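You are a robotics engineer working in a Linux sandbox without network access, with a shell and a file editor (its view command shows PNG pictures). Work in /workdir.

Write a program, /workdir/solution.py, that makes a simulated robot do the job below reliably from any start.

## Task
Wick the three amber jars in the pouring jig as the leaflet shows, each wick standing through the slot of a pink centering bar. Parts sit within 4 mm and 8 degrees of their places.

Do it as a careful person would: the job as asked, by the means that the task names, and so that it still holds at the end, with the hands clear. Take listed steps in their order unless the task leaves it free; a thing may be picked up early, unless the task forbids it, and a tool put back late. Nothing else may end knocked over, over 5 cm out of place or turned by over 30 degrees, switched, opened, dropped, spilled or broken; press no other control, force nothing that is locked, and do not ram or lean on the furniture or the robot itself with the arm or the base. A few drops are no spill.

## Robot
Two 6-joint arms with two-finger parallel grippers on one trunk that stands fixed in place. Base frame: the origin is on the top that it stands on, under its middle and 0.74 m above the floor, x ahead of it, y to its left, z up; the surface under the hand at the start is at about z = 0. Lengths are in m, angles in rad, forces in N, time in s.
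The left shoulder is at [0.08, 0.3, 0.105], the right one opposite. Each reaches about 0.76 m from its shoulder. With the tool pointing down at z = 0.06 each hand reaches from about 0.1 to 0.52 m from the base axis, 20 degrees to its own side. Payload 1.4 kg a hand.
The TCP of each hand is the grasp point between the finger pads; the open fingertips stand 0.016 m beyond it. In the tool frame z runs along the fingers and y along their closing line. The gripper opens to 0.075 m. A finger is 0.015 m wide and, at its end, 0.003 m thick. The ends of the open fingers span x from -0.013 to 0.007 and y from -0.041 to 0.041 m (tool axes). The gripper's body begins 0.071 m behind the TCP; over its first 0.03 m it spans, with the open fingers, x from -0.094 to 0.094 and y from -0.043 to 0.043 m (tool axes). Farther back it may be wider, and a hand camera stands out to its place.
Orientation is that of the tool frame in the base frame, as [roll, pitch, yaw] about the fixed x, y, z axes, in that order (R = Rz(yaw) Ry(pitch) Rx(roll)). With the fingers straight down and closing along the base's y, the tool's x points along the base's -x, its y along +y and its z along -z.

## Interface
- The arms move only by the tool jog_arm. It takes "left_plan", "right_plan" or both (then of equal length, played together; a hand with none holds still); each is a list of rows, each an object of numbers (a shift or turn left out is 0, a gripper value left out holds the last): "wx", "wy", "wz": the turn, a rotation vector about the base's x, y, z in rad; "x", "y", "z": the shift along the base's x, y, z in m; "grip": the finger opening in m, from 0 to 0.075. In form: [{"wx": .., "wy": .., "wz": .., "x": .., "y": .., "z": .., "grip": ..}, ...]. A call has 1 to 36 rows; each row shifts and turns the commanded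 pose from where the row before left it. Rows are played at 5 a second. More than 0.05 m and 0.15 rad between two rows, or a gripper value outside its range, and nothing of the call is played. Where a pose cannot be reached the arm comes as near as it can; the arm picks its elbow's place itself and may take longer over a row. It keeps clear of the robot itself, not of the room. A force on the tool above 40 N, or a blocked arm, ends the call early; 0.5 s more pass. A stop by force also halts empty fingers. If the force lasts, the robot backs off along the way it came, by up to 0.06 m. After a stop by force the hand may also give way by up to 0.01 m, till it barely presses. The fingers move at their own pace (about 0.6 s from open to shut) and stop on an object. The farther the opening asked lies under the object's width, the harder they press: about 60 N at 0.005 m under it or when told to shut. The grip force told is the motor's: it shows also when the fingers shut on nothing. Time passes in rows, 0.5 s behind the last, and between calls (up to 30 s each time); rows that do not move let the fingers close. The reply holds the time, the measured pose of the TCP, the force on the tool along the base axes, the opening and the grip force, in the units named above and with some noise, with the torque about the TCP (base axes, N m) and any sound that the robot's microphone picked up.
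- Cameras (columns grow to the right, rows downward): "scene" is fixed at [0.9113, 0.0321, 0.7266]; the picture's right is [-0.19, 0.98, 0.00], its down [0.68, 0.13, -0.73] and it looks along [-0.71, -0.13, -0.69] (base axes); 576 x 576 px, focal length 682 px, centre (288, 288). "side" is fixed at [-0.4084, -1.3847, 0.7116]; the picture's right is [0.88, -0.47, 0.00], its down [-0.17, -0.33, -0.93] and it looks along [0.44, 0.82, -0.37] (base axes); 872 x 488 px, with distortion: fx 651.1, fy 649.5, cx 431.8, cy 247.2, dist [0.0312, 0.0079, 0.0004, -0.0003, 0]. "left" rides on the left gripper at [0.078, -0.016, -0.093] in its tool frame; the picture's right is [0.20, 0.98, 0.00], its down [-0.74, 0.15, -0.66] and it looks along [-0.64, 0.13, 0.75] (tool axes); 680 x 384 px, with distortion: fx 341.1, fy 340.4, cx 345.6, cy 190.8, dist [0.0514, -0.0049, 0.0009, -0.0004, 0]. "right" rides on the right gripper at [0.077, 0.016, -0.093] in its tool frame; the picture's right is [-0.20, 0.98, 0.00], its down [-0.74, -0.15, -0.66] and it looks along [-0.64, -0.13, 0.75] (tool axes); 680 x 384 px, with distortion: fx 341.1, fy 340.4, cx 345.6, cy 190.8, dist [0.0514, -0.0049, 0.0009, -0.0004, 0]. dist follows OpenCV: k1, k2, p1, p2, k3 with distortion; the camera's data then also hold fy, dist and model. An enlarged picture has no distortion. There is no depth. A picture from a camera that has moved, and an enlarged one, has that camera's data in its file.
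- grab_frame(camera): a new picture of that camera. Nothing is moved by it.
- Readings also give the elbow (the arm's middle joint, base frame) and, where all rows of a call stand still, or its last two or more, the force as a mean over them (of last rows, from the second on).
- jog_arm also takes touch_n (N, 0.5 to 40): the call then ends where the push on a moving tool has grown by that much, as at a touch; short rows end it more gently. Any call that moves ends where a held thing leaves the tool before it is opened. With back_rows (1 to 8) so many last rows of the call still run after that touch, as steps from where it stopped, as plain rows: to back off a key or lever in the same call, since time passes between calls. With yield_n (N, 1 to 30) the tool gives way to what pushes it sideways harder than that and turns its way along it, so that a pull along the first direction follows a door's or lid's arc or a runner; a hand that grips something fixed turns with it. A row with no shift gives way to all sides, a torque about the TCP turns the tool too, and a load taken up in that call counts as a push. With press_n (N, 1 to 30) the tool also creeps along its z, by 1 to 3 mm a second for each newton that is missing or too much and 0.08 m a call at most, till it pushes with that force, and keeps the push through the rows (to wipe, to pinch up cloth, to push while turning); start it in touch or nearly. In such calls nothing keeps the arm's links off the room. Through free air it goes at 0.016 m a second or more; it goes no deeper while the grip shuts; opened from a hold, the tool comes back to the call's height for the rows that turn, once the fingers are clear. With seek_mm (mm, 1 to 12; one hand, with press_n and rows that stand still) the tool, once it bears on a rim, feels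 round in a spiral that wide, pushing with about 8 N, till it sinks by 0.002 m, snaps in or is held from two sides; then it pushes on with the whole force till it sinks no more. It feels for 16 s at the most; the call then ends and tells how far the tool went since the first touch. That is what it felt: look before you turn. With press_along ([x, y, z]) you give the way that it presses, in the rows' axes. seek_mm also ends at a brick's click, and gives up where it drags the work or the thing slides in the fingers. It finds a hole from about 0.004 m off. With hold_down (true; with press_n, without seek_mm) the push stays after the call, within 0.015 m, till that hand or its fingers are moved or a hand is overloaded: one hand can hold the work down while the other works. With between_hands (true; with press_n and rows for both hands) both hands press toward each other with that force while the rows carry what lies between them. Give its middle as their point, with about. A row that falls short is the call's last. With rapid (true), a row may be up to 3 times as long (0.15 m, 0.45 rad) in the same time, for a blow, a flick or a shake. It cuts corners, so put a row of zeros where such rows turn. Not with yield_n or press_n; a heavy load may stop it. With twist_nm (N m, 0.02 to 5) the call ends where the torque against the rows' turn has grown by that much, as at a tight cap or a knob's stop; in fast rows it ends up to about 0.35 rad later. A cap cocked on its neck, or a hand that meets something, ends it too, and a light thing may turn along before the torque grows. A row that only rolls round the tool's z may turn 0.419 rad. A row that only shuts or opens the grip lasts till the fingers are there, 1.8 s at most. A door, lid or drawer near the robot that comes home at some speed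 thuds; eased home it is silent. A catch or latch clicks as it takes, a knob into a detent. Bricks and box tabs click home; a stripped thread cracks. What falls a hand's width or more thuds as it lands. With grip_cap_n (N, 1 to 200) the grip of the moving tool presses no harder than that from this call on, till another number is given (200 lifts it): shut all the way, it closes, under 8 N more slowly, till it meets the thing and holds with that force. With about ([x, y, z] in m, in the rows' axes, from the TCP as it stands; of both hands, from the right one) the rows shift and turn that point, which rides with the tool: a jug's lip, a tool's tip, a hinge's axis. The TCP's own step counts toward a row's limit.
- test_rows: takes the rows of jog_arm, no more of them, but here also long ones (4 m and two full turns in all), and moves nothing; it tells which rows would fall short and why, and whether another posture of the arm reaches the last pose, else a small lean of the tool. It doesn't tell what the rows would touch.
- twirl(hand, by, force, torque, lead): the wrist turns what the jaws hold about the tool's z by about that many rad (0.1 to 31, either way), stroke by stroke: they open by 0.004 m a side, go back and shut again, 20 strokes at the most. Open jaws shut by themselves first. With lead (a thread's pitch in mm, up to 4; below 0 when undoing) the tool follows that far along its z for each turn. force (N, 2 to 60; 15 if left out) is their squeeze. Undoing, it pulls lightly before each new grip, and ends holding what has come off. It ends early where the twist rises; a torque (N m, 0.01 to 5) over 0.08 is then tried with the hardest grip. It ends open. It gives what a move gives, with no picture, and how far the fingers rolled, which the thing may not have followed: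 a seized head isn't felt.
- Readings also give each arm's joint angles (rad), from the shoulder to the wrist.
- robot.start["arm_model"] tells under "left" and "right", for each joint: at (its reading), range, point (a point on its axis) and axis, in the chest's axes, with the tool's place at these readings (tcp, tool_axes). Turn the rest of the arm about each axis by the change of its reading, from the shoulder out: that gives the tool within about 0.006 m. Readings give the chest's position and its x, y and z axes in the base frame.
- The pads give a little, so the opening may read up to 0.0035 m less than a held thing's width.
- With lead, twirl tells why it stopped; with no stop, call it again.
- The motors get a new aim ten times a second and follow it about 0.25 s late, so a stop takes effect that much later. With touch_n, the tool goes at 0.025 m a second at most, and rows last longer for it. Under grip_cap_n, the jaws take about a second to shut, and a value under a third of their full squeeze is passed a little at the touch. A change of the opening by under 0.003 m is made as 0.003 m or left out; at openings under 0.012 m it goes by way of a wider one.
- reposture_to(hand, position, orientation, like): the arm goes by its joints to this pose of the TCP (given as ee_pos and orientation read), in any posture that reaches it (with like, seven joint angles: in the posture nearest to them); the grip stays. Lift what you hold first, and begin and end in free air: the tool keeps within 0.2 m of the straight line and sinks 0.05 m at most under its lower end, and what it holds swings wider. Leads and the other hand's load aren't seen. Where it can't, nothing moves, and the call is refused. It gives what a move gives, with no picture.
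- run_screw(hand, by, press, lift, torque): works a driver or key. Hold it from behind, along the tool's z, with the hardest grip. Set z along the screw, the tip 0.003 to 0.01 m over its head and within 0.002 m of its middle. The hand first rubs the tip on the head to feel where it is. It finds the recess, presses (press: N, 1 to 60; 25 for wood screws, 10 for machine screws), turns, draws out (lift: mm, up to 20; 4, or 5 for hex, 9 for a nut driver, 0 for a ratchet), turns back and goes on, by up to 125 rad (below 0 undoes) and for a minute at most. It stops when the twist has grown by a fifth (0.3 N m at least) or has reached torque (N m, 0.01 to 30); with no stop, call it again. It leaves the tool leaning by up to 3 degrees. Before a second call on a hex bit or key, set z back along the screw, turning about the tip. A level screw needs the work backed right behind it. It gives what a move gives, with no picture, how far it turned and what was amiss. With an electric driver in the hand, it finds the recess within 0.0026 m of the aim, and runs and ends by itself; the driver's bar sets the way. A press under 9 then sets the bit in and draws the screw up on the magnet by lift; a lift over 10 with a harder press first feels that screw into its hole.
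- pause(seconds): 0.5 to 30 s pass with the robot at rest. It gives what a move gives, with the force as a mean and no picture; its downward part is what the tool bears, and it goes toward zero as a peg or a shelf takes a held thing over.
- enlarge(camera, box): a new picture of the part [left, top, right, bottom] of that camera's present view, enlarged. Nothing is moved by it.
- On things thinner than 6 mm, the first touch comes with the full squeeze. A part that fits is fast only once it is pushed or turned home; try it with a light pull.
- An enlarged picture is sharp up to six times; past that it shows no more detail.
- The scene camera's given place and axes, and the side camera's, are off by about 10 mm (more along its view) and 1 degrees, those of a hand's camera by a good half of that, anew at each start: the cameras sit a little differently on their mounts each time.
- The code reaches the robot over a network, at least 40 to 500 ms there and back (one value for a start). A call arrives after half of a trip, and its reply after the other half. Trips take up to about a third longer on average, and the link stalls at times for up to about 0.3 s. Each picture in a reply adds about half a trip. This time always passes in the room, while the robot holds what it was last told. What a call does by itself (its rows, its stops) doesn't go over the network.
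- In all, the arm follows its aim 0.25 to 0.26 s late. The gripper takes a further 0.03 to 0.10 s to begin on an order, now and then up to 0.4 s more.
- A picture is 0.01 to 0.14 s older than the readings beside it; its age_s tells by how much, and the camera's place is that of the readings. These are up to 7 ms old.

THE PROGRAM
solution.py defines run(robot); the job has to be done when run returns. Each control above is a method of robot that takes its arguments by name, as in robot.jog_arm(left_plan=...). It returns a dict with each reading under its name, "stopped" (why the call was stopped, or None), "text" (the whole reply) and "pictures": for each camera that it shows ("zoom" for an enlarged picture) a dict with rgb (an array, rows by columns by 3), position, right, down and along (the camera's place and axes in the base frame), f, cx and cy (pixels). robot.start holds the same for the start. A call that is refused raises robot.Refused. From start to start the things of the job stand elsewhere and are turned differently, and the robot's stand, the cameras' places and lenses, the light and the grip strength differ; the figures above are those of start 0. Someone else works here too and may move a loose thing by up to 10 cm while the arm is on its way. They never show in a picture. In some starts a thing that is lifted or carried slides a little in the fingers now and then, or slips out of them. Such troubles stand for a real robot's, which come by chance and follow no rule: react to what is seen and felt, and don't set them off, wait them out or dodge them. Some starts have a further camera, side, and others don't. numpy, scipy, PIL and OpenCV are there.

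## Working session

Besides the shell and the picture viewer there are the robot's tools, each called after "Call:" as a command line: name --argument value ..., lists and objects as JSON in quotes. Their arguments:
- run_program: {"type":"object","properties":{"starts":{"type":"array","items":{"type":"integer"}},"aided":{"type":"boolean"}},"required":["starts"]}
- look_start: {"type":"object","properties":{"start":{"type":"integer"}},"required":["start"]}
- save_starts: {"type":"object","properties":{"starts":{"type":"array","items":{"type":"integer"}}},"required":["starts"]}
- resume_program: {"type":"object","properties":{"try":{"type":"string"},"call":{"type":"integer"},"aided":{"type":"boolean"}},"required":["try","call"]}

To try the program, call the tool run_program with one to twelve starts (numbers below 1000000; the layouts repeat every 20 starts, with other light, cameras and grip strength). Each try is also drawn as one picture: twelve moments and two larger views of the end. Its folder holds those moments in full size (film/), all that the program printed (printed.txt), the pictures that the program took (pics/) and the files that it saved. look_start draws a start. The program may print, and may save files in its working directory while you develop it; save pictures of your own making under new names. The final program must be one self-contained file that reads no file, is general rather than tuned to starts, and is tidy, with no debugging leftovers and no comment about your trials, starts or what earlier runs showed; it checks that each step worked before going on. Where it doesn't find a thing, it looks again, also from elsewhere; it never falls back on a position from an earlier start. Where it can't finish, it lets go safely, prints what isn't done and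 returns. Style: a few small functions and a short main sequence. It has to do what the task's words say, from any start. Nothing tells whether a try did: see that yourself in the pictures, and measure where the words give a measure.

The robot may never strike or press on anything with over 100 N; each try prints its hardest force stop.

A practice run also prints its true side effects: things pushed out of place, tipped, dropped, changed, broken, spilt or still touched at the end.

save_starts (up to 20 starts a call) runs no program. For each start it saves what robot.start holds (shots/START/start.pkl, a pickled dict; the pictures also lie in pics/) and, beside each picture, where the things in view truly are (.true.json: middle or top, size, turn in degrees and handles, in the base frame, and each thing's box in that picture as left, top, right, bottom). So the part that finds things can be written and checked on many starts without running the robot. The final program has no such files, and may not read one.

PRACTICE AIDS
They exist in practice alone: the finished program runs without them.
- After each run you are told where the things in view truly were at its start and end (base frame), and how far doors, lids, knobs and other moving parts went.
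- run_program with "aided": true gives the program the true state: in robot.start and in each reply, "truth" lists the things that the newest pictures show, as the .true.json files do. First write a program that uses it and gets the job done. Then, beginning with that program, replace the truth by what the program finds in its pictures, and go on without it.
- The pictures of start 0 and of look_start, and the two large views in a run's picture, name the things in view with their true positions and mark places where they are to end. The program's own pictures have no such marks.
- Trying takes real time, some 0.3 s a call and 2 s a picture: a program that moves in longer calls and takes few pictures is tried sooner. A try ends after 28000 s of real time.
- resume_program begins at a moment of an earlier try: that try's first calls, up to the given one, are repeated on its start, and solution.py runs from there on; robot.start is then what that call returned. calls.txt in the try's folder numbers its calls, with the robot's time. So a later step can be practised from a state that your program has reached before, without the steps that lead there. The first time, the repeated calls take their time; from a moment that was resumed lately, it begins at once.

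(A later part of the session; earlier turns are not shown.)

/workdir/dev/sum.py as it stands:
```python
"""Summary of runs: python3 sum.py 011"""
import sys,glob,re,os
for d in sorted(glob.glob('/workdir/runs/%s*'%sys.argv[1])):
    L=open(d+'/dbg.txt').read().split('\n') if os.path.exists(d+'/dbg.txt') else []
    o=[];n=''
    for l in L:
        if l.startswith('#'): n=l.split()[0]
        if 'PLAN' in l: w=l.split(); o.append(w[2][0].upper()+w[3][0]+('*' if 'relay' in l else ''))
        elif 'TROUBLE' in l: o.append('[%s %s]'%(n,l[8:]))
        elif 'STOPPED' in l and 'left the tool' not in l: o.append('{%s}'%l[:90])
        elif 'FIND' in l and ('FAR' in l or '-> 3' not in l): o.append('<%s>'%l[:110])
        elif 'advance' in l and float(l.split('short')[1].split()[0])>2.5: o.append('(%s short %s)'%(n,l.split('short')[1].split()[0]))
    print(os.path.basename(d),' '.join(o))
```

Call:
run_program --starts '[2,6,0,7,8,12]' --aided true

```text
start 2: the program ran to its end; ended at 1033 s after 765 calls; force stops 3, the hardest at 45 N; side effects: none; picture: runs/011_start2/film.png
truly, at the start (base frame, m): amber jar middle [0.285, 0.18, 0.042], turned -90.0 degrees; wooden wick middle [0.395, 0.015, 0.058], turned -82.0 degrees; centering bar middle [0.252, -0.304, 0.008], turned 0.0 degrees; amber jar middle [0.391, 0.121, 0.042], turned 41.0 degrees; wooden wick middle [0.395, -0.045, 0.058], turned -100.0 degrees; centering bar middle [0.242, -0.223, 0.02], turned 106.0 degrees; amber jar middle [0.476, 0.134, 0.042], turned -1.0 degrees; wooden wick middle [0.395, -0.105, 0.058], turned -87.0 degrees; centering bar middle [0.478, -0.242, 0.02], turned 62.0 degrees; yellow tea towel middle [0.363, -0.442, 0.008], its own corners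 [[0.211, -0.397, 0.001], [0.213, -0.528, 0.001], [0.258, -0.487, 0.006], [0.424, -0.334, 0.001]], 35% lying open; wicking board middle [0.355, -0.02, 0.01], turned -90.0 degrees; pouring jig middle [0.28, -0.02, 0.023], turned -90.0 degrees; leaflet middle [0.628, -0.031, 0.133], turned -89.0 degrees
truly, at the end (base frame, m): amber jar middle [0.28, -0.019, 0.048], turned -122.0 degrees; wooden wick middle [0.28, 0.068, 0.069], turned -90.0 degrees; centering bar middle [0.252, -0.304, 0.008], turned 0.0 degrees; amber jar middle [0.281, 0.068, 0.048], turned 20.0 degrees; wooden wick middle [0.408, -0.141, 0.058], turned -69.0 degrees; centering bar middle [0.242, -0.223, 0.02], turned 106.0 degrees; amber jar middle [0.28, -0.107, 0.048], turned 3.0 degrees; wooden wick middle [0.464, -0.122, 0.02], turned -71.0 degrees; centering bar middle [0.478, -0.242, 0.02], turned 62.0 degrees; yellow tea towel middle [0.363, -0.442, 0.008], its own corners [[0.211, -0.397, 0.001], [0.213, -0.528, 0.001], [0.258, -0.487, 0.006], [0.424, -0.334, 0.001]], 35% lying open; wicking board middle [0.355, -0.02, 0.01], turned -90.0 degrees; leaflet middle [0.628, -0.031, 0.133], turned -89.0 degrees; pouring jig middle [0.28, -0.02, 0.023], turned -90.0 degrees
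Trouble: a wick has been moved
Trouble: a jar slipped out of the fingers
Trouble: the wick does not go down
Trouble: the wick does not go down
Trouble: the wick does not go down
Trouble: the wick does not go down
Trouble: the wick does not go down
Trouble: no wick can be taken where it lies
Trouble: no wick can be taken where it lies
Trouble: no wick can be taken where it lies
Trouble: no wick can be taken where it lies
Trouble: no wick can be taken where it lies
Trouble: no wick can be taken where it lies
All jars are in place.
Not done: 2 of the 3 wicks not in place.
Not done: 3 of the 3 bars not in place.
cpu 155 s, calls 765, pictures 305

start 6: the program ran to its end; ended at 727 s after 565 calls; force stops 0; side effects: none; picture: runs/011_start6/film.png
truly, at the start (base frame, m): amber jar middle [0.299, 0.211, 0.03], turned 106.0 degrees; wooden wick middle [0.345, -0.035, 0.058], turned -82.0 degrees; centering bar middle [0.275, -0.282, 0.02], turned -119.0 degrees; amber jar middle [0.412, 0.07, 0.042], turned 21.0 degrees; wooden wick middle [0.345, -0.095, 0.058], turned -100.0 degrees; centering bar middle [0.176, -0.335, 0.015], turned -60.0 degrees; amber jar middle [0.426, -0.052, 0.042], turned -9.0 degrees; wooden wick middle [0.345, -0.155, 0.058], turned -87.0 degrees; centering bar middle [0.409, -0.33, 0.017], turned 66.0 degrees; yellow tea towel middle [0.313, -0.492, 0.008], its own corners [[0.161, -0.447, 0.001], [0.163, -0.578, 0.001], [0.208, -0.537, 0.006], [0.374, -0.384, 0.001]], 35% lying open; wicking board middle [0.305, -0.07, 0.01], turned -90.0 degrees; leaflet middle [0.575, -0.07, 0.133], turned -90.0 degrees; pouring jig middle [0.23, -0.07, 0.023], turned -90.0 degrees
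truly, at the end (base frame, m): amber jar middle [0.229, -0.07, 0.048], turned 73.0 degrees; wooden wick middle [0.231, -0.158, 0.069], turned -88.0 degrees; centering bar middle [0.231, -0.158, 0.081], turned -88.0 degrees; amber jar middle [0.23, 0.018, 0.048], turned 0.0 degrees; wooden wick middle [0.23, -0.07, 0.069], turned -88.0 degrees; centering bar middle [0.23, -0.07, 0.081], turned 91.0 degrees; amber jar middle [0.231, -0.157, 0.048], turned -3.0 degrees; wooden wick middle [0.229, 0.018, 0.069], turned -90.0 degrees; centering bar middle [0.23, 0.018, 0.081], turned 90.0 degrees; yellow tea towel middle [0.313, -0.492, 0.008], its own corners [[0.161, -0.447, 0.001], [0.163, -0.578, 0.001], [0.208, -0.537, 0.006], [0.374, -0.384, 0.001]], 35% lying open; wicking board middle [0.305, -0.07, 0.01], turned -90.0 degrees; leaflet middle [0.575, -0.07, 0.133], turned -90.0 degrees; pouring jig middle [0.23, -0.07, 0.023], turned -90.0 degrees
Trouble: a bar slipped out of the fingers
All jars are in place.
All wicks are in place.
All bars are in place.
cpu 99 s, calls 565, pictures 221

start 0: the program ran to its end; ended at 1027 s after 821 calls; force stops 0; side effects: none; picture: runs/011_start0/film.png
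truly, at the start (base frame, m): amber jar middle [0.291, 0.152, 0.042], turned -158.0 degrees; wooden wick middle [0.395, -0.035, 0.058], turned -82.0 degrees; centering bar middle [0.224, -0.346, 0.012], turned -9.0 degrees; amber jar middle [0.385, 0.13, 0.042], turned -90.0 degrees; wooden wick middle [0.395, -0.095, 0.058], turned -100.0 degrees; centering bar middle [0.331, -0.295, 0.02], turned -88.0 degrees; amber jar middle [0.405, 0.04, 0.042], turned -90.0 degrees; wooden wick middle [0.395, -0.155, 0.058], turned -87.0 degrees; centering bar middle [0.462, -0.291, 0.02], turned -27.0 degrees; yellow tea towel middle [0.363, -0.492, 0.008], its own corners [[0.211, -0.447, 0.001], [0.213, -0.578, 0.001], [0.258, -0.537, 0.006], [0.424, -0.384, 0.001]], 35% lying open; wicking board middle [0.355, -0.07, 0.01], turned -90.0 degrees; pouring jig middle [0.28, -0.07, 0.023], turned -90.0 degrees; leaflet middle [0.636, -0.065, 0.133], turned -91.0 degrees; orange t-shirt middle [0.131, 0.628, 0.032], its own corners (two of the hem, then the upper outer ends) [[0.135, 0.549, 0.001], [0.127, 0.621, 0.001], [0.229, 0.677, 0.001], [0.054, 0.573, 0.001]], the middle of its top edge [0.153, 0.712, 0.005], 20% lying open
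truly, at the end (base frame, m): amber jar middle [0.28, 0.018, 0.048], turned -176.0 degrees; wooden wick middle [0.281, 0.017, 0.069], turned -90.0 degrees; centering bar middle [0.28, 0.018, 0.081], turned 89.0 degrees; amber jar middle [0.279, -0.07, 0.048], turned -124.0 degrees; wooden wick middle [0.28, -0.07, 0.069], turned -90.0 degrees; centering bar middle [0.281, -0.158, 0.081], turned -90.0 degrees; amber jar middle [0.281, -0.158, 0.048], turned -97.0 degrees; wooden wick middle [0.281, -0.158, 0.069], turned -91.0 degrees; centering bar middle [0.279, -0.07, 0.081], turned 90.0 degrees; yellow tea towel middle [0.363, -0.492, 0.008], its own corners [[0.211, -0.447, 0.001], [0.213, -0.578, 0.001], [0.258, -0.537, 0.006], [0.424, -0.384, 0.001]], 35% lying open; wicking board middle [0.355, -0.07, 0.01], turned -90.0 degrees; pouring jig middle [0.28, -0.07, 0.023], turned -90.0 degrees; leaflet middle [0.636, -0.065, 0.133], turned -91.0 degrees
Trouble: a jar is not where it was
Trouble: a wick has been moved
Trouble: a jar is not where it was
Trouble: a jar slipped out of the fingers
All jars are in place.
All wicks are in place.
All bars are in place.
cpu 152 s, calls 821, pictures 345

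start 7: the program ran to its end; ended at 775 s after 729 calls; force stops 0; side effects: none; picture: runs/011_start7/film.png
truly, at the start (base frame, m): amber jar middle [0.309, 0.304, 0.036], turned 78.0 degrees; wooden wick middle [0.395, 0.065, 0.058], turned -82.0 degrees; centering bar middle [0.338, -0.234, 0.016], turned 60.0 degrees; amber jar middle [0.474, -0.056, 0.042], turned -143.0 degrees; wooden wick middle [0.395, 0.005, 0.058], turned -100.0 degrees; centering bar middle [0.191, -0.033, 0.012], turned -94.0 degrees; amber jar middle [0.472, 0.176, 0.042], turned -180.0 degrees; wooden wick middle [0.395, -0.055, 0.058], turned -87.0 degrees; centering bar middle [0.476, -0.2, 0.02], turned 105.0 degrees; yellow tea towel middle [0.363, -0.392, 0.008], its own corners [[0.211, -0.347, 0.001], [0.213, -0.478, 0.001], [0.258, -0.437, 0.006], [0.424, -0.284, 0.001]], 35% lying open; wicking board middle [0.355, 0.03, 0.01], turned -90.0 degrees; pouring jig middle [0.28, 0.03, 0.023], turned -90.0 degrees; leaflet middle [0.632, 0.006, 0.133], turned -91.0 degrees
truly, at the end (base frame, m): amber jar middle [0.28, 0.03, 0.048], turned 16.0 degrees; wooden wick middle [0.281, 0.117, 0.069], turned -89.0 degrees; centering bar middle [0.28, 0.03, 0.081], turned 90.0 degrees; amber jar middle [0.279, -0.059, 0.048], turned -129.0 degrees; wooden wick middle [0.279, 0.03, 0.069], turned -90.0 degrees; centering bar middle [0.281, 0.118, 0.081], turned 90.0 degrees; amber jar middle [0.281, 0.118, 0.048], turned 154.0 degrees; wooden wick middle [0.28, -0.058, 0.069], turned -87.0 degrees; centering bar middle [0.279, -0.059, 0.081], turned -90.0 degrees; yellow tea towel middle [0.363, -0.392, 0.008], its own corners [[0.211, -0.347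, 0.001], [0.213, -0.478, 0.001], [0.258, -0.437, 0.006], [0.424, -0.284, 0.001]], 35% lying open; wicking board middle [0.355, 0.03, 0.01], turned -90.0 degrees; leaflet middle [0.632, 0.006, 0.133], turned -91.0 degrees; pouring jig middle [0.279, 0.03, 0.023], turned -90.0 degrees
All jars are in place.
All wicks are in place.
All bars are in place.
cpu 113 s, calls 729, pictures 288

start 8: the program ran to its end; ended at 1060 s after 679 calls; force stops 0; side effects: none; picture: runs/011_start8/film.png
truly, at the start (base frame, m): amber jar middle [0.295, 0.144, 0.039], turned 82.0 degrees; wooden wick middle [0.345, -0.085, 0.058], turned -82.0 degrees; centering bar middle [0.29, -0.367, 0.02], turned -50.0 degrees; amber jar middle [0.384, 0.023, 0.042], turned -34.0 degrees; wooden wick middle [0.345, -0.145, 0.058], turned -100.0 degrees; centering bar middle [0.137, -0.312, 0.012], turned 85.0 degrees; amber jar middle [0.417, -0.215, 0.042], turned -26.0 degrees; wooden wick middle [0.345, -0.205, 0.058], turned -87.0 degrees; centering bar middle [0.373, -0.359, 0.02], turned 52.0 degrees; wicking board middle [0.305, -0.12, 0.01], turned -90.0 degrees; pouring jig middle [0.23, -0.12, 0.023], turned -90.0 degrees; leaflet middle [0.584, -0.081, 0.133], turned -90.0 degrees; yellow tea towel middle [0.313, -0.542, 0.008], its own corners [[0.161, -0.497, 0.001], [0.163, -0.628, 0.001], [0.208, -0.587, 0.006], [0.374, -0.434, 0.001]], 35% lying open; orange t-shirt middle [0.081, 0.578, 0.032], its own corners (two of the hem, then the upper outer ends) [[0.085, 0.499, 0.001], [0.077, 0.571, 0.001], [0.179, 0.627, 0.001], [0.004, 0.523, 0.001]], the middle of its top edge [0.103, 0.662, 0.005], 20% lying open
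truly, at the end (base frame, m): amber jar middle [0.23, -0.032, 0.048], turned 50.0 degrees; wooden wick middle [0.23, -0.12, 0.069], turned -89.0 degrees; centering bar middle [0.23, -0.031, 0.081], turned 90.0 degrees; amber jar middle [0.231, -0.121, 0.048], turned -41.0 degrees; wooden wick middle [0.23, -0.207, 0.069], turned -88.0 degrees; centering bar middle [0.137, -0.312, 0.012], turned 85.0 degrees; amber jar middle [0.23, -0.207, 0.048], turned -11.0 degrees; wooden wick middle [0.229, -0.031, 0.069], turned -90.0 degrees; centering bar middle [0.231, -0.121, 0.081], turned 90.0 degrees; pouring jig middle [0.23, -0.12, 0.023], turned -90.0 degrees; wicking board middle [0.305, -0.12, 0.01], turned -90.0 degrees; yellow tea towel middle [0.313, -0.542, 0.008], its own corners [[0.161, -0.497, 0.001], [0.163, -0.628, 0.001], [0.208, -0.587, 0.006], [0.374, -0.434, 0.001]], 35% lying open; leaflet middle [0.584, -0.081, 0.133], turned -90.0 degrees
Trouble: a jar is not where it was
Trouble: a jar is not where it was
Trouble: a jar is not where it was
Trouble: the fingers did not get a bar
Trouble: the fingers did not get a bar
Trouble: the fingers did not get a bar
Trouble: the fingers did not get a bar
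Trouble: the fingers did not get a bar
Trouble: the fingers did not get a bar
All jars are in place.
All wicks are in place.
Not done: 1 of the 3 bars not in place.
cpu 176 s, calls 679, pictures 284

start 12: the program ran to its end; ended at 646 s after 484 calls; force stops 0; side effects: none; picture: runs/011_start12/film.png
truly, at the start (base frame, m): amber jar middle [0.316, 0.278, 0.042], turned 72.0 degrees; wooden wick middle [0.395, 0.065, 0.058], turned -82.0 degrees; centering bar middle [0.255, -0.237, 0.008], turned -179.0 degrees; amber jar middle [0.37, 0.185, 0.042], turned -177.0 degrees; wooden wick middle [0.395, 0.005, 0.058], turned -100.0 degrees; centering bar middle [0.34, -0.237, 0.015], turned -60.0 degrees; amber jar middle [0.472, 0.141, 0.042], turned -144.0 degrees; wooden wick middle [0.395, -0.055, 0.058], turned -87.0 degrees; centering bar middle [0.435, -0.2, 0.02], turned 39.0 degrees; yellow tea towel middle [0.363, -0.392, 0.008], its own corners [[0.211, -0.347, 0.001], [0.213, -0.478, 0.001], [0.258, -0.437, 0.006], [0.424, -0.284, 0.001]], 35% lying open; wicking board middle [0.355, 0.03, 0.01], turned -90.0 degrees; pouring jig middle [0.28, 0.03, 0.023], turned -90.0 degrees; leaflet middle [0.625, 0.03, 0.133], turned -90.0 degrees
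truly, at the end (base frame, m): amber jar middle [0.28, 0.029, 0.048], turned 25.0 degrees; wooden wick middle [0.28, 0.118, 0.069], turned -90.0 degrees; centering bar middle [0.279, -0.059, 0.081], turned -91.0 degrees; amber jar middle [0.281, 0.118, 0.048], turned 165.0 degrees; wooden wick middle [0.28, 0.029, 0.069], turned -89.0 degrees; centering bar middle [0.28, 0.118, 0.084], turned 90.0 degrees; amber jar middle [0.28, -0.059, 0.048], turned -177.0 degrees; wooden wick middle [0.28, -0.058, 0.069], turned -91.0 degrees; centering bar middle [0.28, 0.029, 0.081], turned 91.0 degrees; yellow tea towel middle [0.363, -0.392, 0.008], its own corners [[0.211, -0.347, 0.001], [0.213, -0.478, 0.001], [0.258, -0.437, 0.006], [0.424, -0.284, 0.001]], 35% lying open; wicking board middle [0.355, 0.03, 0.01], turned -90.0 degrees; leaflet middle [0.625, 0.03, 0.133], turned -90.0 degrees; pouring jig middle [0.28, 0.03, 0.023], turned -90.0 degrees
All jars are in place.
All wicks are in place.
All bars are in place.
cpu 88 s, calls 484, pictures 193
```

```bash
cd /workdir; python3 dev/sum.py 011
sed -n '/PLAN.*wick/,$p' runs/011_start2/dbg.txt | cut -c1-230 | awk '/PLAN/{n++} n==2' | grep -v "settle\|fix" | head -40
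```

```text
011_start0 <#28 FIND bar 0 -> 2 err(0.3 -0.1 -0.2 y-0 t0/0 z20) err(0.2 -0.2 -0.1 y0 t1/0 z20)> Lj Lj [#79 a jar is not where it was] <#87 FIND bar 2 -> 2> Lj Rj [#152 a wick has been moved] <#158 FIND wick 2 -> 2> Rj [#178 a jar is not where it was] Rj [#206 a jar slipped out of the fingers] Rj Rw Rw Rw Rb Rb Rb* Rb Rw Rb Rb
011_start12 Lj Lj Lj Lw Rw Lw Rb Rb (#406 short 2.6) Rb
011_start2 Lj [#30 a wick has been moved] <#36 FIND wick 2 -> 2> <#59 FIND wick 2 -> 3 FAR(237 41 21)> Lj Lj Lj [#164 a jar slipped out of the fingers] Lj Rw (#256 short 48.6) (#271 short 46.4) (#290 short 47.4) [#290 the wick does not go down] Rw (#340 short 46.6) {#364   STOPPED stopped in row 2 (right hand): the force on the tool passed its limit at 41} (#359 short 52.8) (#378 short 46.8) [#378 the wick does not go down] Rw {#433   STOPPED stopped in row 2 (right hand): the force on the tool passed its limit at 45} (#428 short 52.9) {#460   STOPPED stopped in row 2 (right hand): the force on the tool passed its limit at 42} (#455 short 52.7) (#472 short 45.6) [#472 the wick does not go down] Rw (#535 short 47.0) (#554 short 47.3) (#573 short 47.3) [#573 the wick does not go down] Rw (#635 short 47.0) (#652 short 47.2) (#671 short 47.1) [#671 the wick does not go down] Lw [#765 no wick can be taken where it lies] [#765 no wick can be taken where it lies] [#765 no wick can be taken where it lies] [#765 no wick can be taken where it lies] [#765 no wick can be taken where it lies] [#765 no wick can be taken where it lies]
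011_start6 Lj Rj Lj Rw Rw Rw Rb Rb Rb [#447 a bar slipped out of the fingers] Rb Lb
011_start7 Lj Lj Rj Lw Rw Lw Rb Rb Rb Rb Rb* Lb Lb Lb
011_start8 <#28 FIND jar 0 -> 3 err(-3.9 -2.4 0.8 t0/0 z42) err(0.3 -0.4 0.8 t0/0 z42) FAR(290 169 27)> <#28 FIND bar 0 -> 2 err(-0.5 0.1 0.6 y-0 t2/0 z20) err(0.1 -0.2 -0.2 y0 t1/0 z20)> Rj [#31 a jar is not where it was] <#39 FIND bar 2 -> 2> Rj Lj [#106 a jar is not where it was] Rj Lj [#164 a jar is not where it was] Lj Rw Rw Rw Rb Rb Rb* (#499 short 70.0) [#501 the fingers did not get a bar] Rb* (#525 short 50.5) [#527 the fingers did not get a bar] Rb* (#550 short 55.1) [#552 the fingers did not get a bar] Rb* (#588 short 66.0) [#590 the fingers did not get a bar] Rb* (#628 short 56.8) [#630 the fingers did not get a bar] Rb* (#672 short 69.3) [#674 the fingers did not get a bar]
#311 PLAN right wick [ 406. -170.   58.] -> [ 278. -138.   69.]  g1 cost 0.9
#312   grip 20.8 -> 20.3 [0.4 0.3 0.3|-0.1 0.0 0.0]
#315   look hand [0.2 -0.2 -0.3|-0.0 -0.0 0.1] | wick 0.81 err(-0.5 0.1 0.1 y-1 t0/0 z58) d[-0.6 -0.3 0.3|0.0 0.1 1.0]
#320   look hand [-0.0 0.4 -0.2|-0.0 -0.0 0.0] | wick 0.78 err(-0.5 -0.4 0.1 y-1 t0/0 z58) d[-0.5 0.2 -0.0|-0.0 0.1 0.0]
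#323 #328   advance short -0.4 [-0.7 -0.9 0.4|0.1 0.0 0.1]
#329   grip 0.0 -> 0.8 [1.5 -0.2 1.5|-0.1 0.2 0.1]
#331   look hand [0.0 -0.1 0.2|0.0 0.0 0.0] | wick 0.84 err(-0.7 0.3 -0.0 y-2 t0/0 z140) held[-0.4 0.2 -2.6|0.1 -0.2 1.5] | jar 0.65 err(0.2 -0.6 -1.8 t1/180 z48) d[0.1 -0.0 0.1|0.5 -0.6 0.0]
#337   look hand [-0.4 0.2 -0.3|0.0 -0.1 0.1] | wick 0.76 err(-0.8 0.1 -0.3 y-2 t0/0 z135) held[-0.1 0.3 -3.1|0.2 -0.4 1.4] | jar 0.69 err(0.2 -0.7 -1.9 t1/180 z48) d[0.1 -0.0 -0.2|0.2 -0.6 0.0]
#340 #345   advance short 46.6 [-11.9 -0.8 -45.0|-0.1 -0.8 -0.5]
#348   look hand [-0.1 0.2 -0.1|0.0 0.0 -0.0] | wick 0.77 err(-0.1 0.1 0.5 y-3 t3/3 z132) held[-0.2 0.2 -3.7|0.3 1.4 2.0] | jar 0.68 err(0.2 -0.6 -1.9 t1/180 z48) d[-0.1 0.0 0.1|0.4 -0.3 0.0]
#356   look hand [-0.1 0.2 0.1|0.0 0.0 0.0] | wick 0.76 err(-0.3 -0.2 0.0 y-2 t0/1 z134) held[-0.1 0.2 -4.0|0.4 1.5 2.2] | jar 0.71 err(0.3 -0.6 -1.9 t0/180 z48) d[0.0 0.0 -0.0|0.2 -0.3 0.0]
#364   STOPPED stopped in row 2 (right hand): the force on the tool passed its limit at 41 N (the readings are from after the stop); the commanded pose is now the measured one
#359 #364   advance short 52.8 [-15.4 -1.8 -50.5|-0.8 -1.6 0.0]
#367   look hand [-0.1 -0.2 0.0|-0.0 -0.0 -0.0] | wick 0.80 err(-0.5 0.3 0.2 y-1 t2/3 z137) held[-0.2 0.4 -4.6|0.2 3.8 0.8] | jar 0.69 err(0.3 -0.5 -1.7 t0/180 z48) d[-0.1 0.0 0.2|0.4 -0.1 0.0]
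#375   look hand [-0.5 0.4 -0.2|0.0 -0.1 0.1] | wick 0.81 err(-1.3 -0.2 -1.0 y-2 t1/1 z135) held[-0.3 0.2 -4.2|0.2 3.9 1.6] | jar 0.69 err(0.2 -0.7 -1.9 t0/180 z48) d[0.2 -0.1 -0.2|0.1 -0.4 0.0]
#378 #383   advance short 46.8 [-16.5 -0.8 -43.9|-0.2 -0.7 0.1]
TROUBLE the wick does not go down
#385 #390   advance short 0.5 [-0.1 0.7 -0.5|-0.1 -0.1 -0.1]
#391   grip 20.8 -> 20.8 [1.3 -0.2 1.5|-0.0 -0.0 0.0]
#397   grip 75.0 -> 74.9 [1.0 0.5 0.7|-0.0 -0.2 -0.1]
#399 FIND wick 2 -> 3 err(-0.2 1.3 -0.3 y-3 t0/0 z58)
```

```bash
cd /workdir; ls; wc -l src/*.py dev/*.py; cat build.sh
```

```text
build.sh
dev
pics
runs
shots
solution.py
src
start0
view
    61 src/a_geometry.py
    96 src/b_shapes.py
   266 src/c_vision.py
    90 src/d_chain.py
   185 src/e_arm.py
    94 src/f_kinds.py
   134 src/g_finding.py
   184 src/h_cell.py
    89 src/i_planning.py
   102 src/j_handling.py
    91 src/k_main.py
    36 dev/exp1.py
    57 dev/exp2.py
    45 dev/exp3.py
     7 dev/exp4.py
    11 dev/fake.py
    44 dev/kin.py
    99 dev/logger.py
    27 dev/recorder.py
     7 dev/resnap.py
    63 dev/snap.py
    13 dev/sum.py
    20 dev/t1.py
    21 dev/t10.py
    11 dev/t11.py
    15 dev/t12.py
     8 dev/t13.py
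    13 dev/t14.py
    14 dev/t15.py
    36 dev/t16.py
    24 dev/t17.py
    13 dev/t18.py
    63 dev/t2.py
    80 dev/t3.py
    34 dev/t4.py
    26 dev/t5.py
    34 dev/t6.py
    16 dev/t7.py
    33 dev/t8.py
    11 dev/t9.py
    88 dev/tools.py
  2361 total
#!/bin/bash
# build.sh [extra files]: solution.py = src/* + extras
cd /workdir; cat src/*.py "$@" > solution.py; python3 -c "import ast;ast.parse(open('solution.py').read())"; wc -l solution.py
```

```bash
cd /workdir; cat src/a_*.py src/b_*.py src/c_*.py
```

```text
import itertools
from collections import namedtuple

import cv2
import numpy as np
from numpy.linalg import inv, norm
from scipy.spatial import ConvexHull
from scipy.spatial.transform import Rotation

MM, DEG = 0.001, np.pi / 180
X, Y, Z = np.eye(3)


# ---------------------------------------------------------------- poses

def rot(vector):
    return cv2.Rodrigues(np.array(vector, float))[0]


def rotvec(R):
    return Rotation.from_matrix(R[:3, :3]).as_rotvec()


def pose(place=(0, 0, 0), R=np.eye(3)):
    T = np.eye(4)
    T[:3, :3], T[:3, 3] = R, place
    return T


def from_twist(twist):
    return pose(twist[:3], rot(twist[3:]))


def to_twist(T):
    return np.r_[T[:3, 3], rotvec(T)]


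def apply(T, points):
    return np.asarray(points) @ T[:3, :3].T + T[:3, 3]


def shifted(T, shift):
    return pose(T[:3, 3] + shift, T[:3, :3])


def unit(v):
    return v / (norm(v, axis=-1, keepdims=True) + 1e-12)


def spread(mm, degrees):
    """Covariance of a twist from its standard deviations."""
    return np.diag(np.r_[np.ones(3) * mm * MM, np.ones(3) * degrees * DEG] ** 2)


def reframed(cov, T):
    """The covariance of a twist about the frame T, as seen from the frame that T is given in."""
    R = T[:3, :3]
    slopes = np.block([[R, np.cross(T[:3, 3], R.T).T], [0 * R, R]])
    return slopes @ cov @ slopes.T


# ---------------------------------------------------------------- shapes (mm)

SHARP, ROUND, HOLE, PLAIN = range(4)


class Shape:
    """Convex solids of one colour, with points along their edges.

    An edge row holds: point, tangent, the normals of its two faces, kind.
    The last `plain` solids have no colour to go by; glass shows its colour only `rim` inside its outline.
    """

    def __init__(self, colour, solids, spacing=2.0, holes=(), plain=0, rim=0):
        self.colour, self.rim = colour, rim * MM
        self.corners = [np.array(solid, float) * MM for solid in solids]
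        self.planes, rows = [], list(holes)
        for index, corners in enumerate(self.corners):
            hull = ConvexHull(corners)
            self.planes.append(np.unique(hull.equations.round(6), axis=0))
            for i, k in itertools.product(range(len(hull.simplices)), range(3)):
                j = hull.neighbors[i, k]
                n1, n2 = hull.equations[[i, j], :3]
                if i < j and n1 @ n2 < 1 - 1e-6:
                    a, b = corners[np.delete(hull.simplices[i], k)] / MM
                    kind = PLAIN if index >= len(solids) - plain else ROUND if n1 @ n2 > 0.9 else SHARP
                    rows += edge(a, b, n1, n2, kind, spacing)
        self.edges = np.array(rows)
        self.cloud = np.unique(np.vstack([*self.corners, self.edges[::len(rows) // 120 + 1, :3]]), axis=0)
        self.middle = (self.cloud.min(0) + self.cloud.max(0)) / 2
        self.radius = norm(self.cloud - self.middle, axis=1).max()

    def distance(self, points):
        """A lower bound of each point's distance from the shape; below 0 inside it."""
        return np.min([(points @ planes[:, :3].T + planes[:, 3]).max(-1) for planes in self.planes], 0)


def edge(a, b, n1, n2, kind, spacing):
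    a, b = np.array(a, float), np.array(b, float)
    count = max(1, round(norm(b - a) / spacing))
    return [np.r_[(a + (b - a) * (i + 0.5) / count) * MM, unit(b - a), n1, n2, kind] for i in range(count)]


def box(xs, ys, zs):
    return list(itertools.product(xs, ys, zs))


def ring(radius, z, count=60):
    return [(radius * np.cos(a), radius * np.sin(a), z) for a in np.arange(count) * 2 * np.pi / count]


def mouth(x, radius, z, chamfer):
    """The edges of a round, chamfered hole in a top face."""
    rows = []
    for out in np.array(ring(1, 0)):
        along, slope = np.cross(Z, out), unit(Z - out)
        rows.append(np.r_[(x * X + radius * out + (z - chamfer) * Z) * MM, along, slope, -out, HOLE])
        rows.append(np.r_[(x * X + (radius + chamfer) * out + z * Z) * MM, along, Z, slope, ROUND])
    return rows


def slot(half_x, half_y, z):
    """The edges of an oblong hole in a face that looks along the sign of z."""
    corners = [np.array([sx * half_x, sy * half_y, z]) for sx, sy in ((1, 1), (-1, 1), (-1, -1), (1, -1))]
    return [row for a, b in zip(corners, corners[1:] + corners[:1])
            for row in edge(a, b, np.sign(z) * Z, -unit((a + b) * (X + Y)), HOLE, 1.0)]


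POCKETS, BOARD_TOP, JIG_TOP = (-88, 0, 88), 0.012, 0.034
JIG = Shape('wood', [box((-135, 135), (-42, 42), (0, 22))], 3.0,
            [row for x in POCKETS for row in mouth(x, 28.7, 22, 1.6)])
BOARD = Shape('grey', [box((-250, 250), (-65, 215), (-12, 0))], 8.0)
JAR = Shape('amber', [ring(28, -30) + ring(28, 30)], 3.0, rim=3.5)
WICK = Shape('wick', [box((-0.9, 0.9), (-6.35, 6.35), (-39, 46)), box((-11, 11), (-11, 11), (-46, -45))], 1.5, plain=1)
BOSS = [(x, np.clip(y, -12, 12), z) for x, y, z in ring(24.4, -3) + ring(24, -8) if abs(y) < 12.5]
BAR = Shape('pink', [box((-38, 38), (-12, 12), (-3, 8)), BOSS], 2.0, slot(1.8, 7.4, 8) + slot(3.7, 9.4, -8))


def finger(side):
    levels = [(13.3, 6.6, -5.3, 0, 2.8), (-13.4, 6.7, -28.1, 0.75, 7.5), (-55, 7, -66.3, 3.5, 24.7), (-78, 8, -86, 3, 26)]
    cuts = [box((near, far), (side * inner, side * outer), (z,)) for z, near, far, inner, outer in levels]
    shape = Shape('black', [a + b for a, b in zip(cuts, cuts[1:])], 1.5)
    height, steep, kind = shape.edges[:, 2], np.abs(shape.edges[:, 5]) > 0.3, shape.edges[:, 12]
    shape.edges = shape.edges[(steep | (height > 0.012)) & (height > -0.05) & (kind == SHARP)]
    return shape


FINGERS = {side: finger(side) for side in (1, -1)}
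PALM = Shape('black', [box((-94, 10), (-46, 46), (-102, -71)), box((-76, -10), (-33, 33), (-200, -102)),
                       box((-120, -76), (-33, 33), (-200, -135))], 10)
CAMERA = Shape('black', [box((-15, 15), (-15, 15), (-27, 2))], 6)
LINK = Shape('white', [box((-35, 35), (-40, 40), (-35, 290))], 15)
SHOULDER = Shape('black', [ring(42, 0, 12) + ring(42, 135, 12)], 15)
TRUNK = Shape('black', [ring(55, 0, 12) + ring(55, 90, 12), box((-25, 25), (-25, 25), (90, 700))], 20)
LEAFLET = Shape('white', [box((-260, 260), (238, 450), (-12,)) + box((-260, 260), (365, 390), (255,))], 20)


# ---------------------------------------------------------------- vision

class Body:
    """Something with a pose. With a covariance the pose may be fitted; with a parent it rides on that."""

    def __init__(self, T, shape=None, cov=None, parent=None):
        self.shape, self.parent = shape, parent
        self.expect(T, cov)

    def expect(self, T, cov):
        self.local, self.prior, self.cov, self.doubt = T, T, cov, cov

    @property
    def T(self):
        return self.local if self.parent is None else self.parent.T @ self.local

    def surprise(self):
        """The squared distance from the prior, in standard deviations."""
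        off = to_twist(inv(self.prior) @ self.local)
        return off @ inv(self.cov) @ off

    def chain(self):
        return [self] + (self.parent.chain() if self.parent else [])


def ramp(value, low, high):
    return np.clip((value - low) / (high - low), 0, 1)


def colour_map(rgb, colour):
    """How well each pixel fits a named colour, from 0 to 1."""
    hue, sat, value = cv2.split(cv2.cvtColor(rgb, cv2.COLOR_RGB2HSV))
    hue = (hue + 90) % 360 - 90
    sat = sat * value / (value + 0.03)
    if colour == 'pink':
        return ramp(hue, -65, -50) * ramp(hue, 0, -8) * ramp(sat, 0.15, 0.3)
    if colour == 'amber':
        return ramp(hue, -15, -5) * ramp(hue, 37, 29) * ramp(sat, 0.3, 0.6)
    if colour == 'wick':
        return ramp(hue, 3, 12) * ramp(hue, 38, 31) * ramp(sat, 0.3, 0.55)
    if colour == 'wood':
        return ramp(hue, 22, 30) * ramp(hue, 55, 47) * ramp(sat, 0.15, 0.35)
    if colour == 'black':
        return ramp(value, 0.6, 0.2) * ramp(sat * value, 0.15, 0.08)
    return ramp(sat, 0.3, 0.12) * ramp(value, 0.1, 0.25)


class View(Body):
    """A picture without distortion, with the pose of its camera and what may block its sight."""

    def __init__(self, picture, T, cov=None, parent=None, blockers=()):
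        super().__init__(T, None, cov, parent)
        self.focal = np.array([picture['f'], picture.get('fy', picture['f'])])
        self.centre = np.array([picture['cx'], picture['cy']]) - 0.5
        rgb = np.asarray(picture['rgb'], np.float32) / 255
        if 'dist' in picture:
            K = np.array([[self.focal[0], 0, self.centre[0]], [0, self.focal[1], self.centre[1]], [0, 0, 1]])
            rgb = cv2.undistort(rgb, K, np.array(picture['dist'], float))
        self.border = np.array([20, 10] if 'dist' in picture else [0, 0])
        self.rgb = cv2.GaussianBlur(rgb, (0, 0), 0.6)
        self.size = np.array(rgb.shape[1::-1])
        self.picture, self.blockers, self.layers = picture, list(blockers), {}

    def project(self, points):
        local = apply(inv(self.T), points)
        depth = np.maximum(local[..., 2], 1e-3)
        return local[..., :2] / depth[..., None] * self.focal + self.centre, depth

    def inside(self, pixels, margin=5):
        return np.all((pixels > self.border + margin) & (pixels < self.size - 1 - self.border - margin), axis=-1)

    def sees(self, points, others, but=None):
        """Which points lie in the picture with nothing known before them."""
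        pixels, depth = self.project(points)
        eye, seen = self.T[:3, 3], self.inside(pixels) & (depth > 0.02)
        rays, distance = unit(points - eye), norm(points - eye, axis=1)
        for body in [*self.blockers, *others]:
            if body is not but:
                seen[seen] = first_hit(eye, rays[seen], body, MM) > distance[seen] - 0.002
        return seen

    def sample(self, colour, pixels, blur=0):
        """Red, green, blue and the fit to the colour at a table of pixels."""
        level = max(0, round(np.log2(max(blur, 0.1)) + 1))
        if (colour, level) not in self.layers:
            layer = np.dstack([np.sqrt(self.rgb + 0.02), colour_map(self.rgb, colour)])
            self.layers[colour, level] = cv2.GaussianBlur(layer, (0, 0), 2.0 ** (level - 1)) if level else layer
        return cv2.remap(self.layers[colour, level], pixels.astype(np.float32), None, cv2.INTER_LINEAR,
                         borderMode=cv2.BORDER_REPLICATE)


def first_hit(origin, rays, body, grow=0.0):
    """How far each ray runs before it enters the body."""
    back = inv(body.T)
    origin, rays = apply(back, origin), rays @ back[:3, :3].T
    nearest = np.full(len(rays), np.inf)
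    offset = body.shape.middle - origin
    close = np.flatnonzero(offset @ offset - np.maximum(rays @ offset, 0) ** 2 < (body.shape.radius + 2 * grow) ** 2)
    for planes in body.shape.planes if len(close) else []:
        rate = rays[close] @ planes[:, :3].T
        run = (grow - planes[:, :3] @ origin - planes[:, 3]) / np.where(np.abs(rate) < 1e-9, 1e-9, rate)
        enter, leave = np.where(rate < 0, run, 0).max(1), np.where(rate >= 0, run, np.inf).min(1)
        nearest[close] = np.minimum(nearest[close], np.where(enter < leave, enter, np.inf))
    return nearest


class Contour:
    """The edges of a thing that a view should show, and the colour steps found near them."""

    def __init__(self, view, thing, others):
        self.view, self.thing = view, thing
        rows, T, eye = thing.shape.edges, thing.T, view.T[:3, 3]
        points, kind = apply(T, rows[:, :3]), rows[:, 12]
        tangent, n1, n2 = (rows[:, i:i + 3] @ T[:3, :3].T for i in (3, 6, 9))
        rays = unit(points - eye)
        front1, front2 = np.sum(n1 * rays, 1) < 0, np.sum(n2 * rays, 1) < 0
        pixels, depth = view.project(points)
        keep = np.where(kind == ROUND, front1 != front2, np.where(kind == HOLE, front1, front1 | front2))
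        keep = np.flatnonzero(keep & view.inside(pixels) & (depth > 0.02) & (norm(np.cross(tangent, rays), axis=1) > 0.2))
        distance = norm(points - eye, axis=1)
        keep = keep[first_hit(eye, rays[keep], thing) > distance[keep] - 0.004]
        self.possible = len(keep)
        keep = keep[view.sees(points[keep], others, thing)]
        out = unit(np.cross(tangent[keep], rays[keep]))
        out *= np.sign(np.sum(out * (n1 + n2)[keep], 1))[:, None]
        self.local, self.pixels = rows[keep, :3], pixels[keep]
        self.scale = view.focal[0] / depth[keep]
        along = view.project(points[keep] + 1e-4 * tangent[keep])[0] - self.pixels
        self.normal = unit(along[:, ::-1] * (1, -1))
        self.normal *= np.sign(np.sum(self.normal * (view.project(points[keep] + 1e-4 * out)[0] - self.pixels), 1))[:, None]
        self.inset = thing.shape.rim * self.scale[:, None] * self.normal
        beside = unit(points[keep] + 0.5 * MM * out - eye)
        self.hole, self.plain = kind[keep] == HOLE, kind[keep] == PLAIN
        self.outline = np.isinf(first_hit(eye, beside, thing)) & ~self.plain

    def scan(self, span):
        """Finds the colour steps within span (m) of each edge point, and weighs them."""
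        self.span = np.maximum(span * self.scale, 2.5)
        step = self.span / 12
        offsets = step[:, None] * np.arange(-18, 19)
        across = self.pixels[:, None] + offsets[..., None] * self.normal[:, None]
        along = self.normal[:, None, ::-1] * (1, -1) * np.maximum(step, 1.2)[:, None, None]
        profile = np.mean([self.view.sample(self.thing.shape.colour, across + k * along, np.median(step))
                           for k in (-1, 0, 1)], 0)
        slope = (profile[:, 4:, :3] - profile[:, :-4, :3])[:, 3:-3]
        light = slope.mean(2)
        strength = np.sqrt(light ** 2 + 3 * np.sum((slope - light[..., None]) ** 2, 2))
        before, here, after = strength[:, :-2], strength[:, 1:-1], strength[:, 2:]
        peak = (here >= before) & (here > after)
        self.found = offsets[:, 6:-6] + step[:, None] * peak * (after - before) / (4 * here - 2 * before - 2 * after + 1e-9)
        inner, outer = profile[:, :-12, 3], profile[:, 12:, 3]
        if self.thing.shape.rim:
            inner = np.maximum(inner, self.view.sample(self.thing.shape.colour, across - self.inset[:, None])[:, :-12, 3])
        fits = np.where(self.outline[:, None], 0.15 + 0.35 * inner + 0.5 * np.clip(inner - outer, 0, 1), 0.1 + 0.4 * inner)
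        fits = np.where(self.hole[:, None], 0.1 + 0.7 * (light[:, 1:-1] < 0), fits)
        fits[self.plain] = 0.4
        self.weight = peak * fits * here ** 2 / (here ** 2 + 0.04 ** 2) * np.sqrt(here / (here.max(1, keepdims=True) + 1e-9))

    def match(self, width):
        """Per edge point: the miss in pixels, its trust, and how the miss grows as the point moves."""
        points = apply(self.thing.T, self.local)
        pixels, depth = self.view.project(points)
        misses = self.found - np.sum((pixels - self.pixels) * self.normal, 1)[:, None]
        likely = self.weight * np.exp(-0.5 * (misses / (width * self.span[:, None])) ** 2)
        rows, best = np.arange(len(points)), likely.argmax(1)
        gain = self.normal * self.view.focal
        gain = np.c_[gain, -np.sum(gain * (pixels - self.view.centre) / self.view.focal, 1)] / depth[:, None]
        return misses[rows, best], likely[rows, best], points, gain @ self.view.T[:3, :3].T


def contours(pairs, others):
    return [c for c in (Contour(view, thing, others) for view, thing in pairs) if len(c.local) > 3]


def refine(bodies, pairs, others, spans):
    """Moves the bodies till the edges of each (view, thing) pair lie on those in the picture."""
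    size = 6 * len(bodies)
    for span in spans:
        seen = contours(pairs, others)
        for contour in seen:
            contour.scan(span * MM)
        for width in (0.6, 0.45, 0.33, 0.25):
            stiffness, pull = np.zeros((size, size)), np.zeros(size)
            for contour in seen:
                miss, trust, points, gain = contour.match(width)
                J = np.zeros((len(miss), size))
                for i, body in enumerate(bodies):
                    sign = (body in contour.thing.chain()) - (body in contour.view.chain())
                    R, origin = body.T[:3, :3], body.T[:3, 3]
                    J[:, 6 * i:6 * i + 6] = sign * np.c_[gain @ R, np.cross(points - origin, gain) @ R]
                noise = 1.0 + (0.3 * MM * contour.scale) ** 2 + (0.2 * contour.span) ** 2
                weight = trust / (trust + 0.15) / noise
                stiffness += J.T @ (J * weight[:, None])
                pull += J.T @ (miss * weight)
            for i, body in enumerate(bodies):
                part, hold = slice(6 * i, 6 * i + 6), inv(body.cov)
                stiffness[part, part] += hold
                pull[part] -= hold @ to_twist(inv(body.prior) @ body.local)
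            for body, twist in zip(bodies, np.linalg.solve(stiffness, pull).reshape(-1, 6)):
                body.local = body.local @ from_twist(twist)
    for i, body in enumerate(bodies):
        body.doubt = inv(stiffness)[6 * i:6 * i + 6, 6 * i:6 * i + 6]


def search(body, pairs, others, spans, tries=600):
    """Draws poses of one body about its prior and homes in on the one whose outlines part the colours best."""
    rng, cov = np.random.default_rng(0), body.cov
    for span in spans:
        twists = rng.multivariate_normal(np.zeros(6), cov, tries, method='cholesky')
        twists[0] = 0
        turns = Rotation.from_rotvec(twists[:, 3:]).as_matrix()
        off = twists + to_twist(inv(body.prior) @ body.local)
        scores, count = np.zeros(tries), 1
        for c in contours(pairs, others):
            pick = np.flatnonzero(c.outline)[::max(1, c.outline.sum() // 120)]
            if not len(pick):
                continue
            points = apply(inv(body.T) @ c.thing.T, c.local[pick])
            if body in c.thing.chain():
                points = points @ turns.transpose(0, 2, 1) + twists[:, None, :3]
            else:
                points = (points - twists[:, None, :3]) @ turns
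            pixels = c.view.project(apply(body.T, points))[0]
            reach = max(span * MM * np.median(c.scale), 1.5)
            inner, outer = (c.view.sample(c.thing.shape.colour, pixels - c.inset[pick] / 2 + k * reach * c.normal[pick],
                                          0.6 * reach)[..., 3] for k in (-1, 1))
            scores += np.sum((inner - outer) * c.view.inside(pixels, 0), 1)
            count += len(pick)
        scores = scores / count - 0.004 * np.sum(off @ inv(body.cov) * off, 1)
        best = twists[np.argsort(-scores)[:tries // 25]]
        body.local = body.local @ from_twist(best[:5].mean(0))
        cov = np.cov(best.T) + 0.15 * cov


def seek(body, pairs, others, span, tries=1000):
    """Like search, but by the colour steps within span (mm) of all edges; colour alone misleads on glass."""
    rng, cov, tables, slopes = np.random.default_rng(0), body.cov, [], []
    for contour in contours(pairs, others):
        contour.scan(span * MM)
        _, _, points, gain = contour.match(1)
        R, origin = body.T[:3, :3], body.T[:3, 3]
        slopes.append(np.c_[gain @ R, np.cross(points - origin, gain) @ R] * 12 / contour.span[:, None])
        tables.append(np.max(contour.weight[:, None] * np.exp(-0.5 * (np.arange(-16, 17)[:, None] - (
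            contour.found * 12 / contour.span[:, None])[:, None]) ** 2), 2))
    if tables:
        table, slope, best = np.vstack(tables), np.vstack(slopes), np.zeros((1, 6))
        for _ in range(5):
            twists = best[rng.integers(len(best), size=tries)] + rng.multivariate_normal(np.zeros(6), cov, tries, method='cholesky')
            off = twists + to_twist(inv(body.prior) @ body.local)
            scores = table[np.arange(len(table)), np.clip(twists @ slope.T + 16.5, 0, 32).astype(int)].mean(1)
            best, cov = twists[np.argsort(0.003 * np.sum(off @ inv(body.cov) * off, 1) - scores)[:tries // 40]], cov / 5
        body.local = body.local @ from_twist(best[0])


def agreement(pairs, others, span=2):
    """How well the pictures bear out the outlines (0 to 1), and the share of the edges that is in sight."""
    trusts, shown, possible = [[0.0]], 0, 1
    for view, thing in pairs:
        c = Contour(view, thing, others)
        shown, possible = shown + len(c.local), possible + c.possible
        if len(c.local) > 3:
            c.scan(span * MM)
            trusts.append(c.match(0.3)[1][c.outline | c.hole])
    return np.concatenate(trusts).mean(), shown / possible
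```

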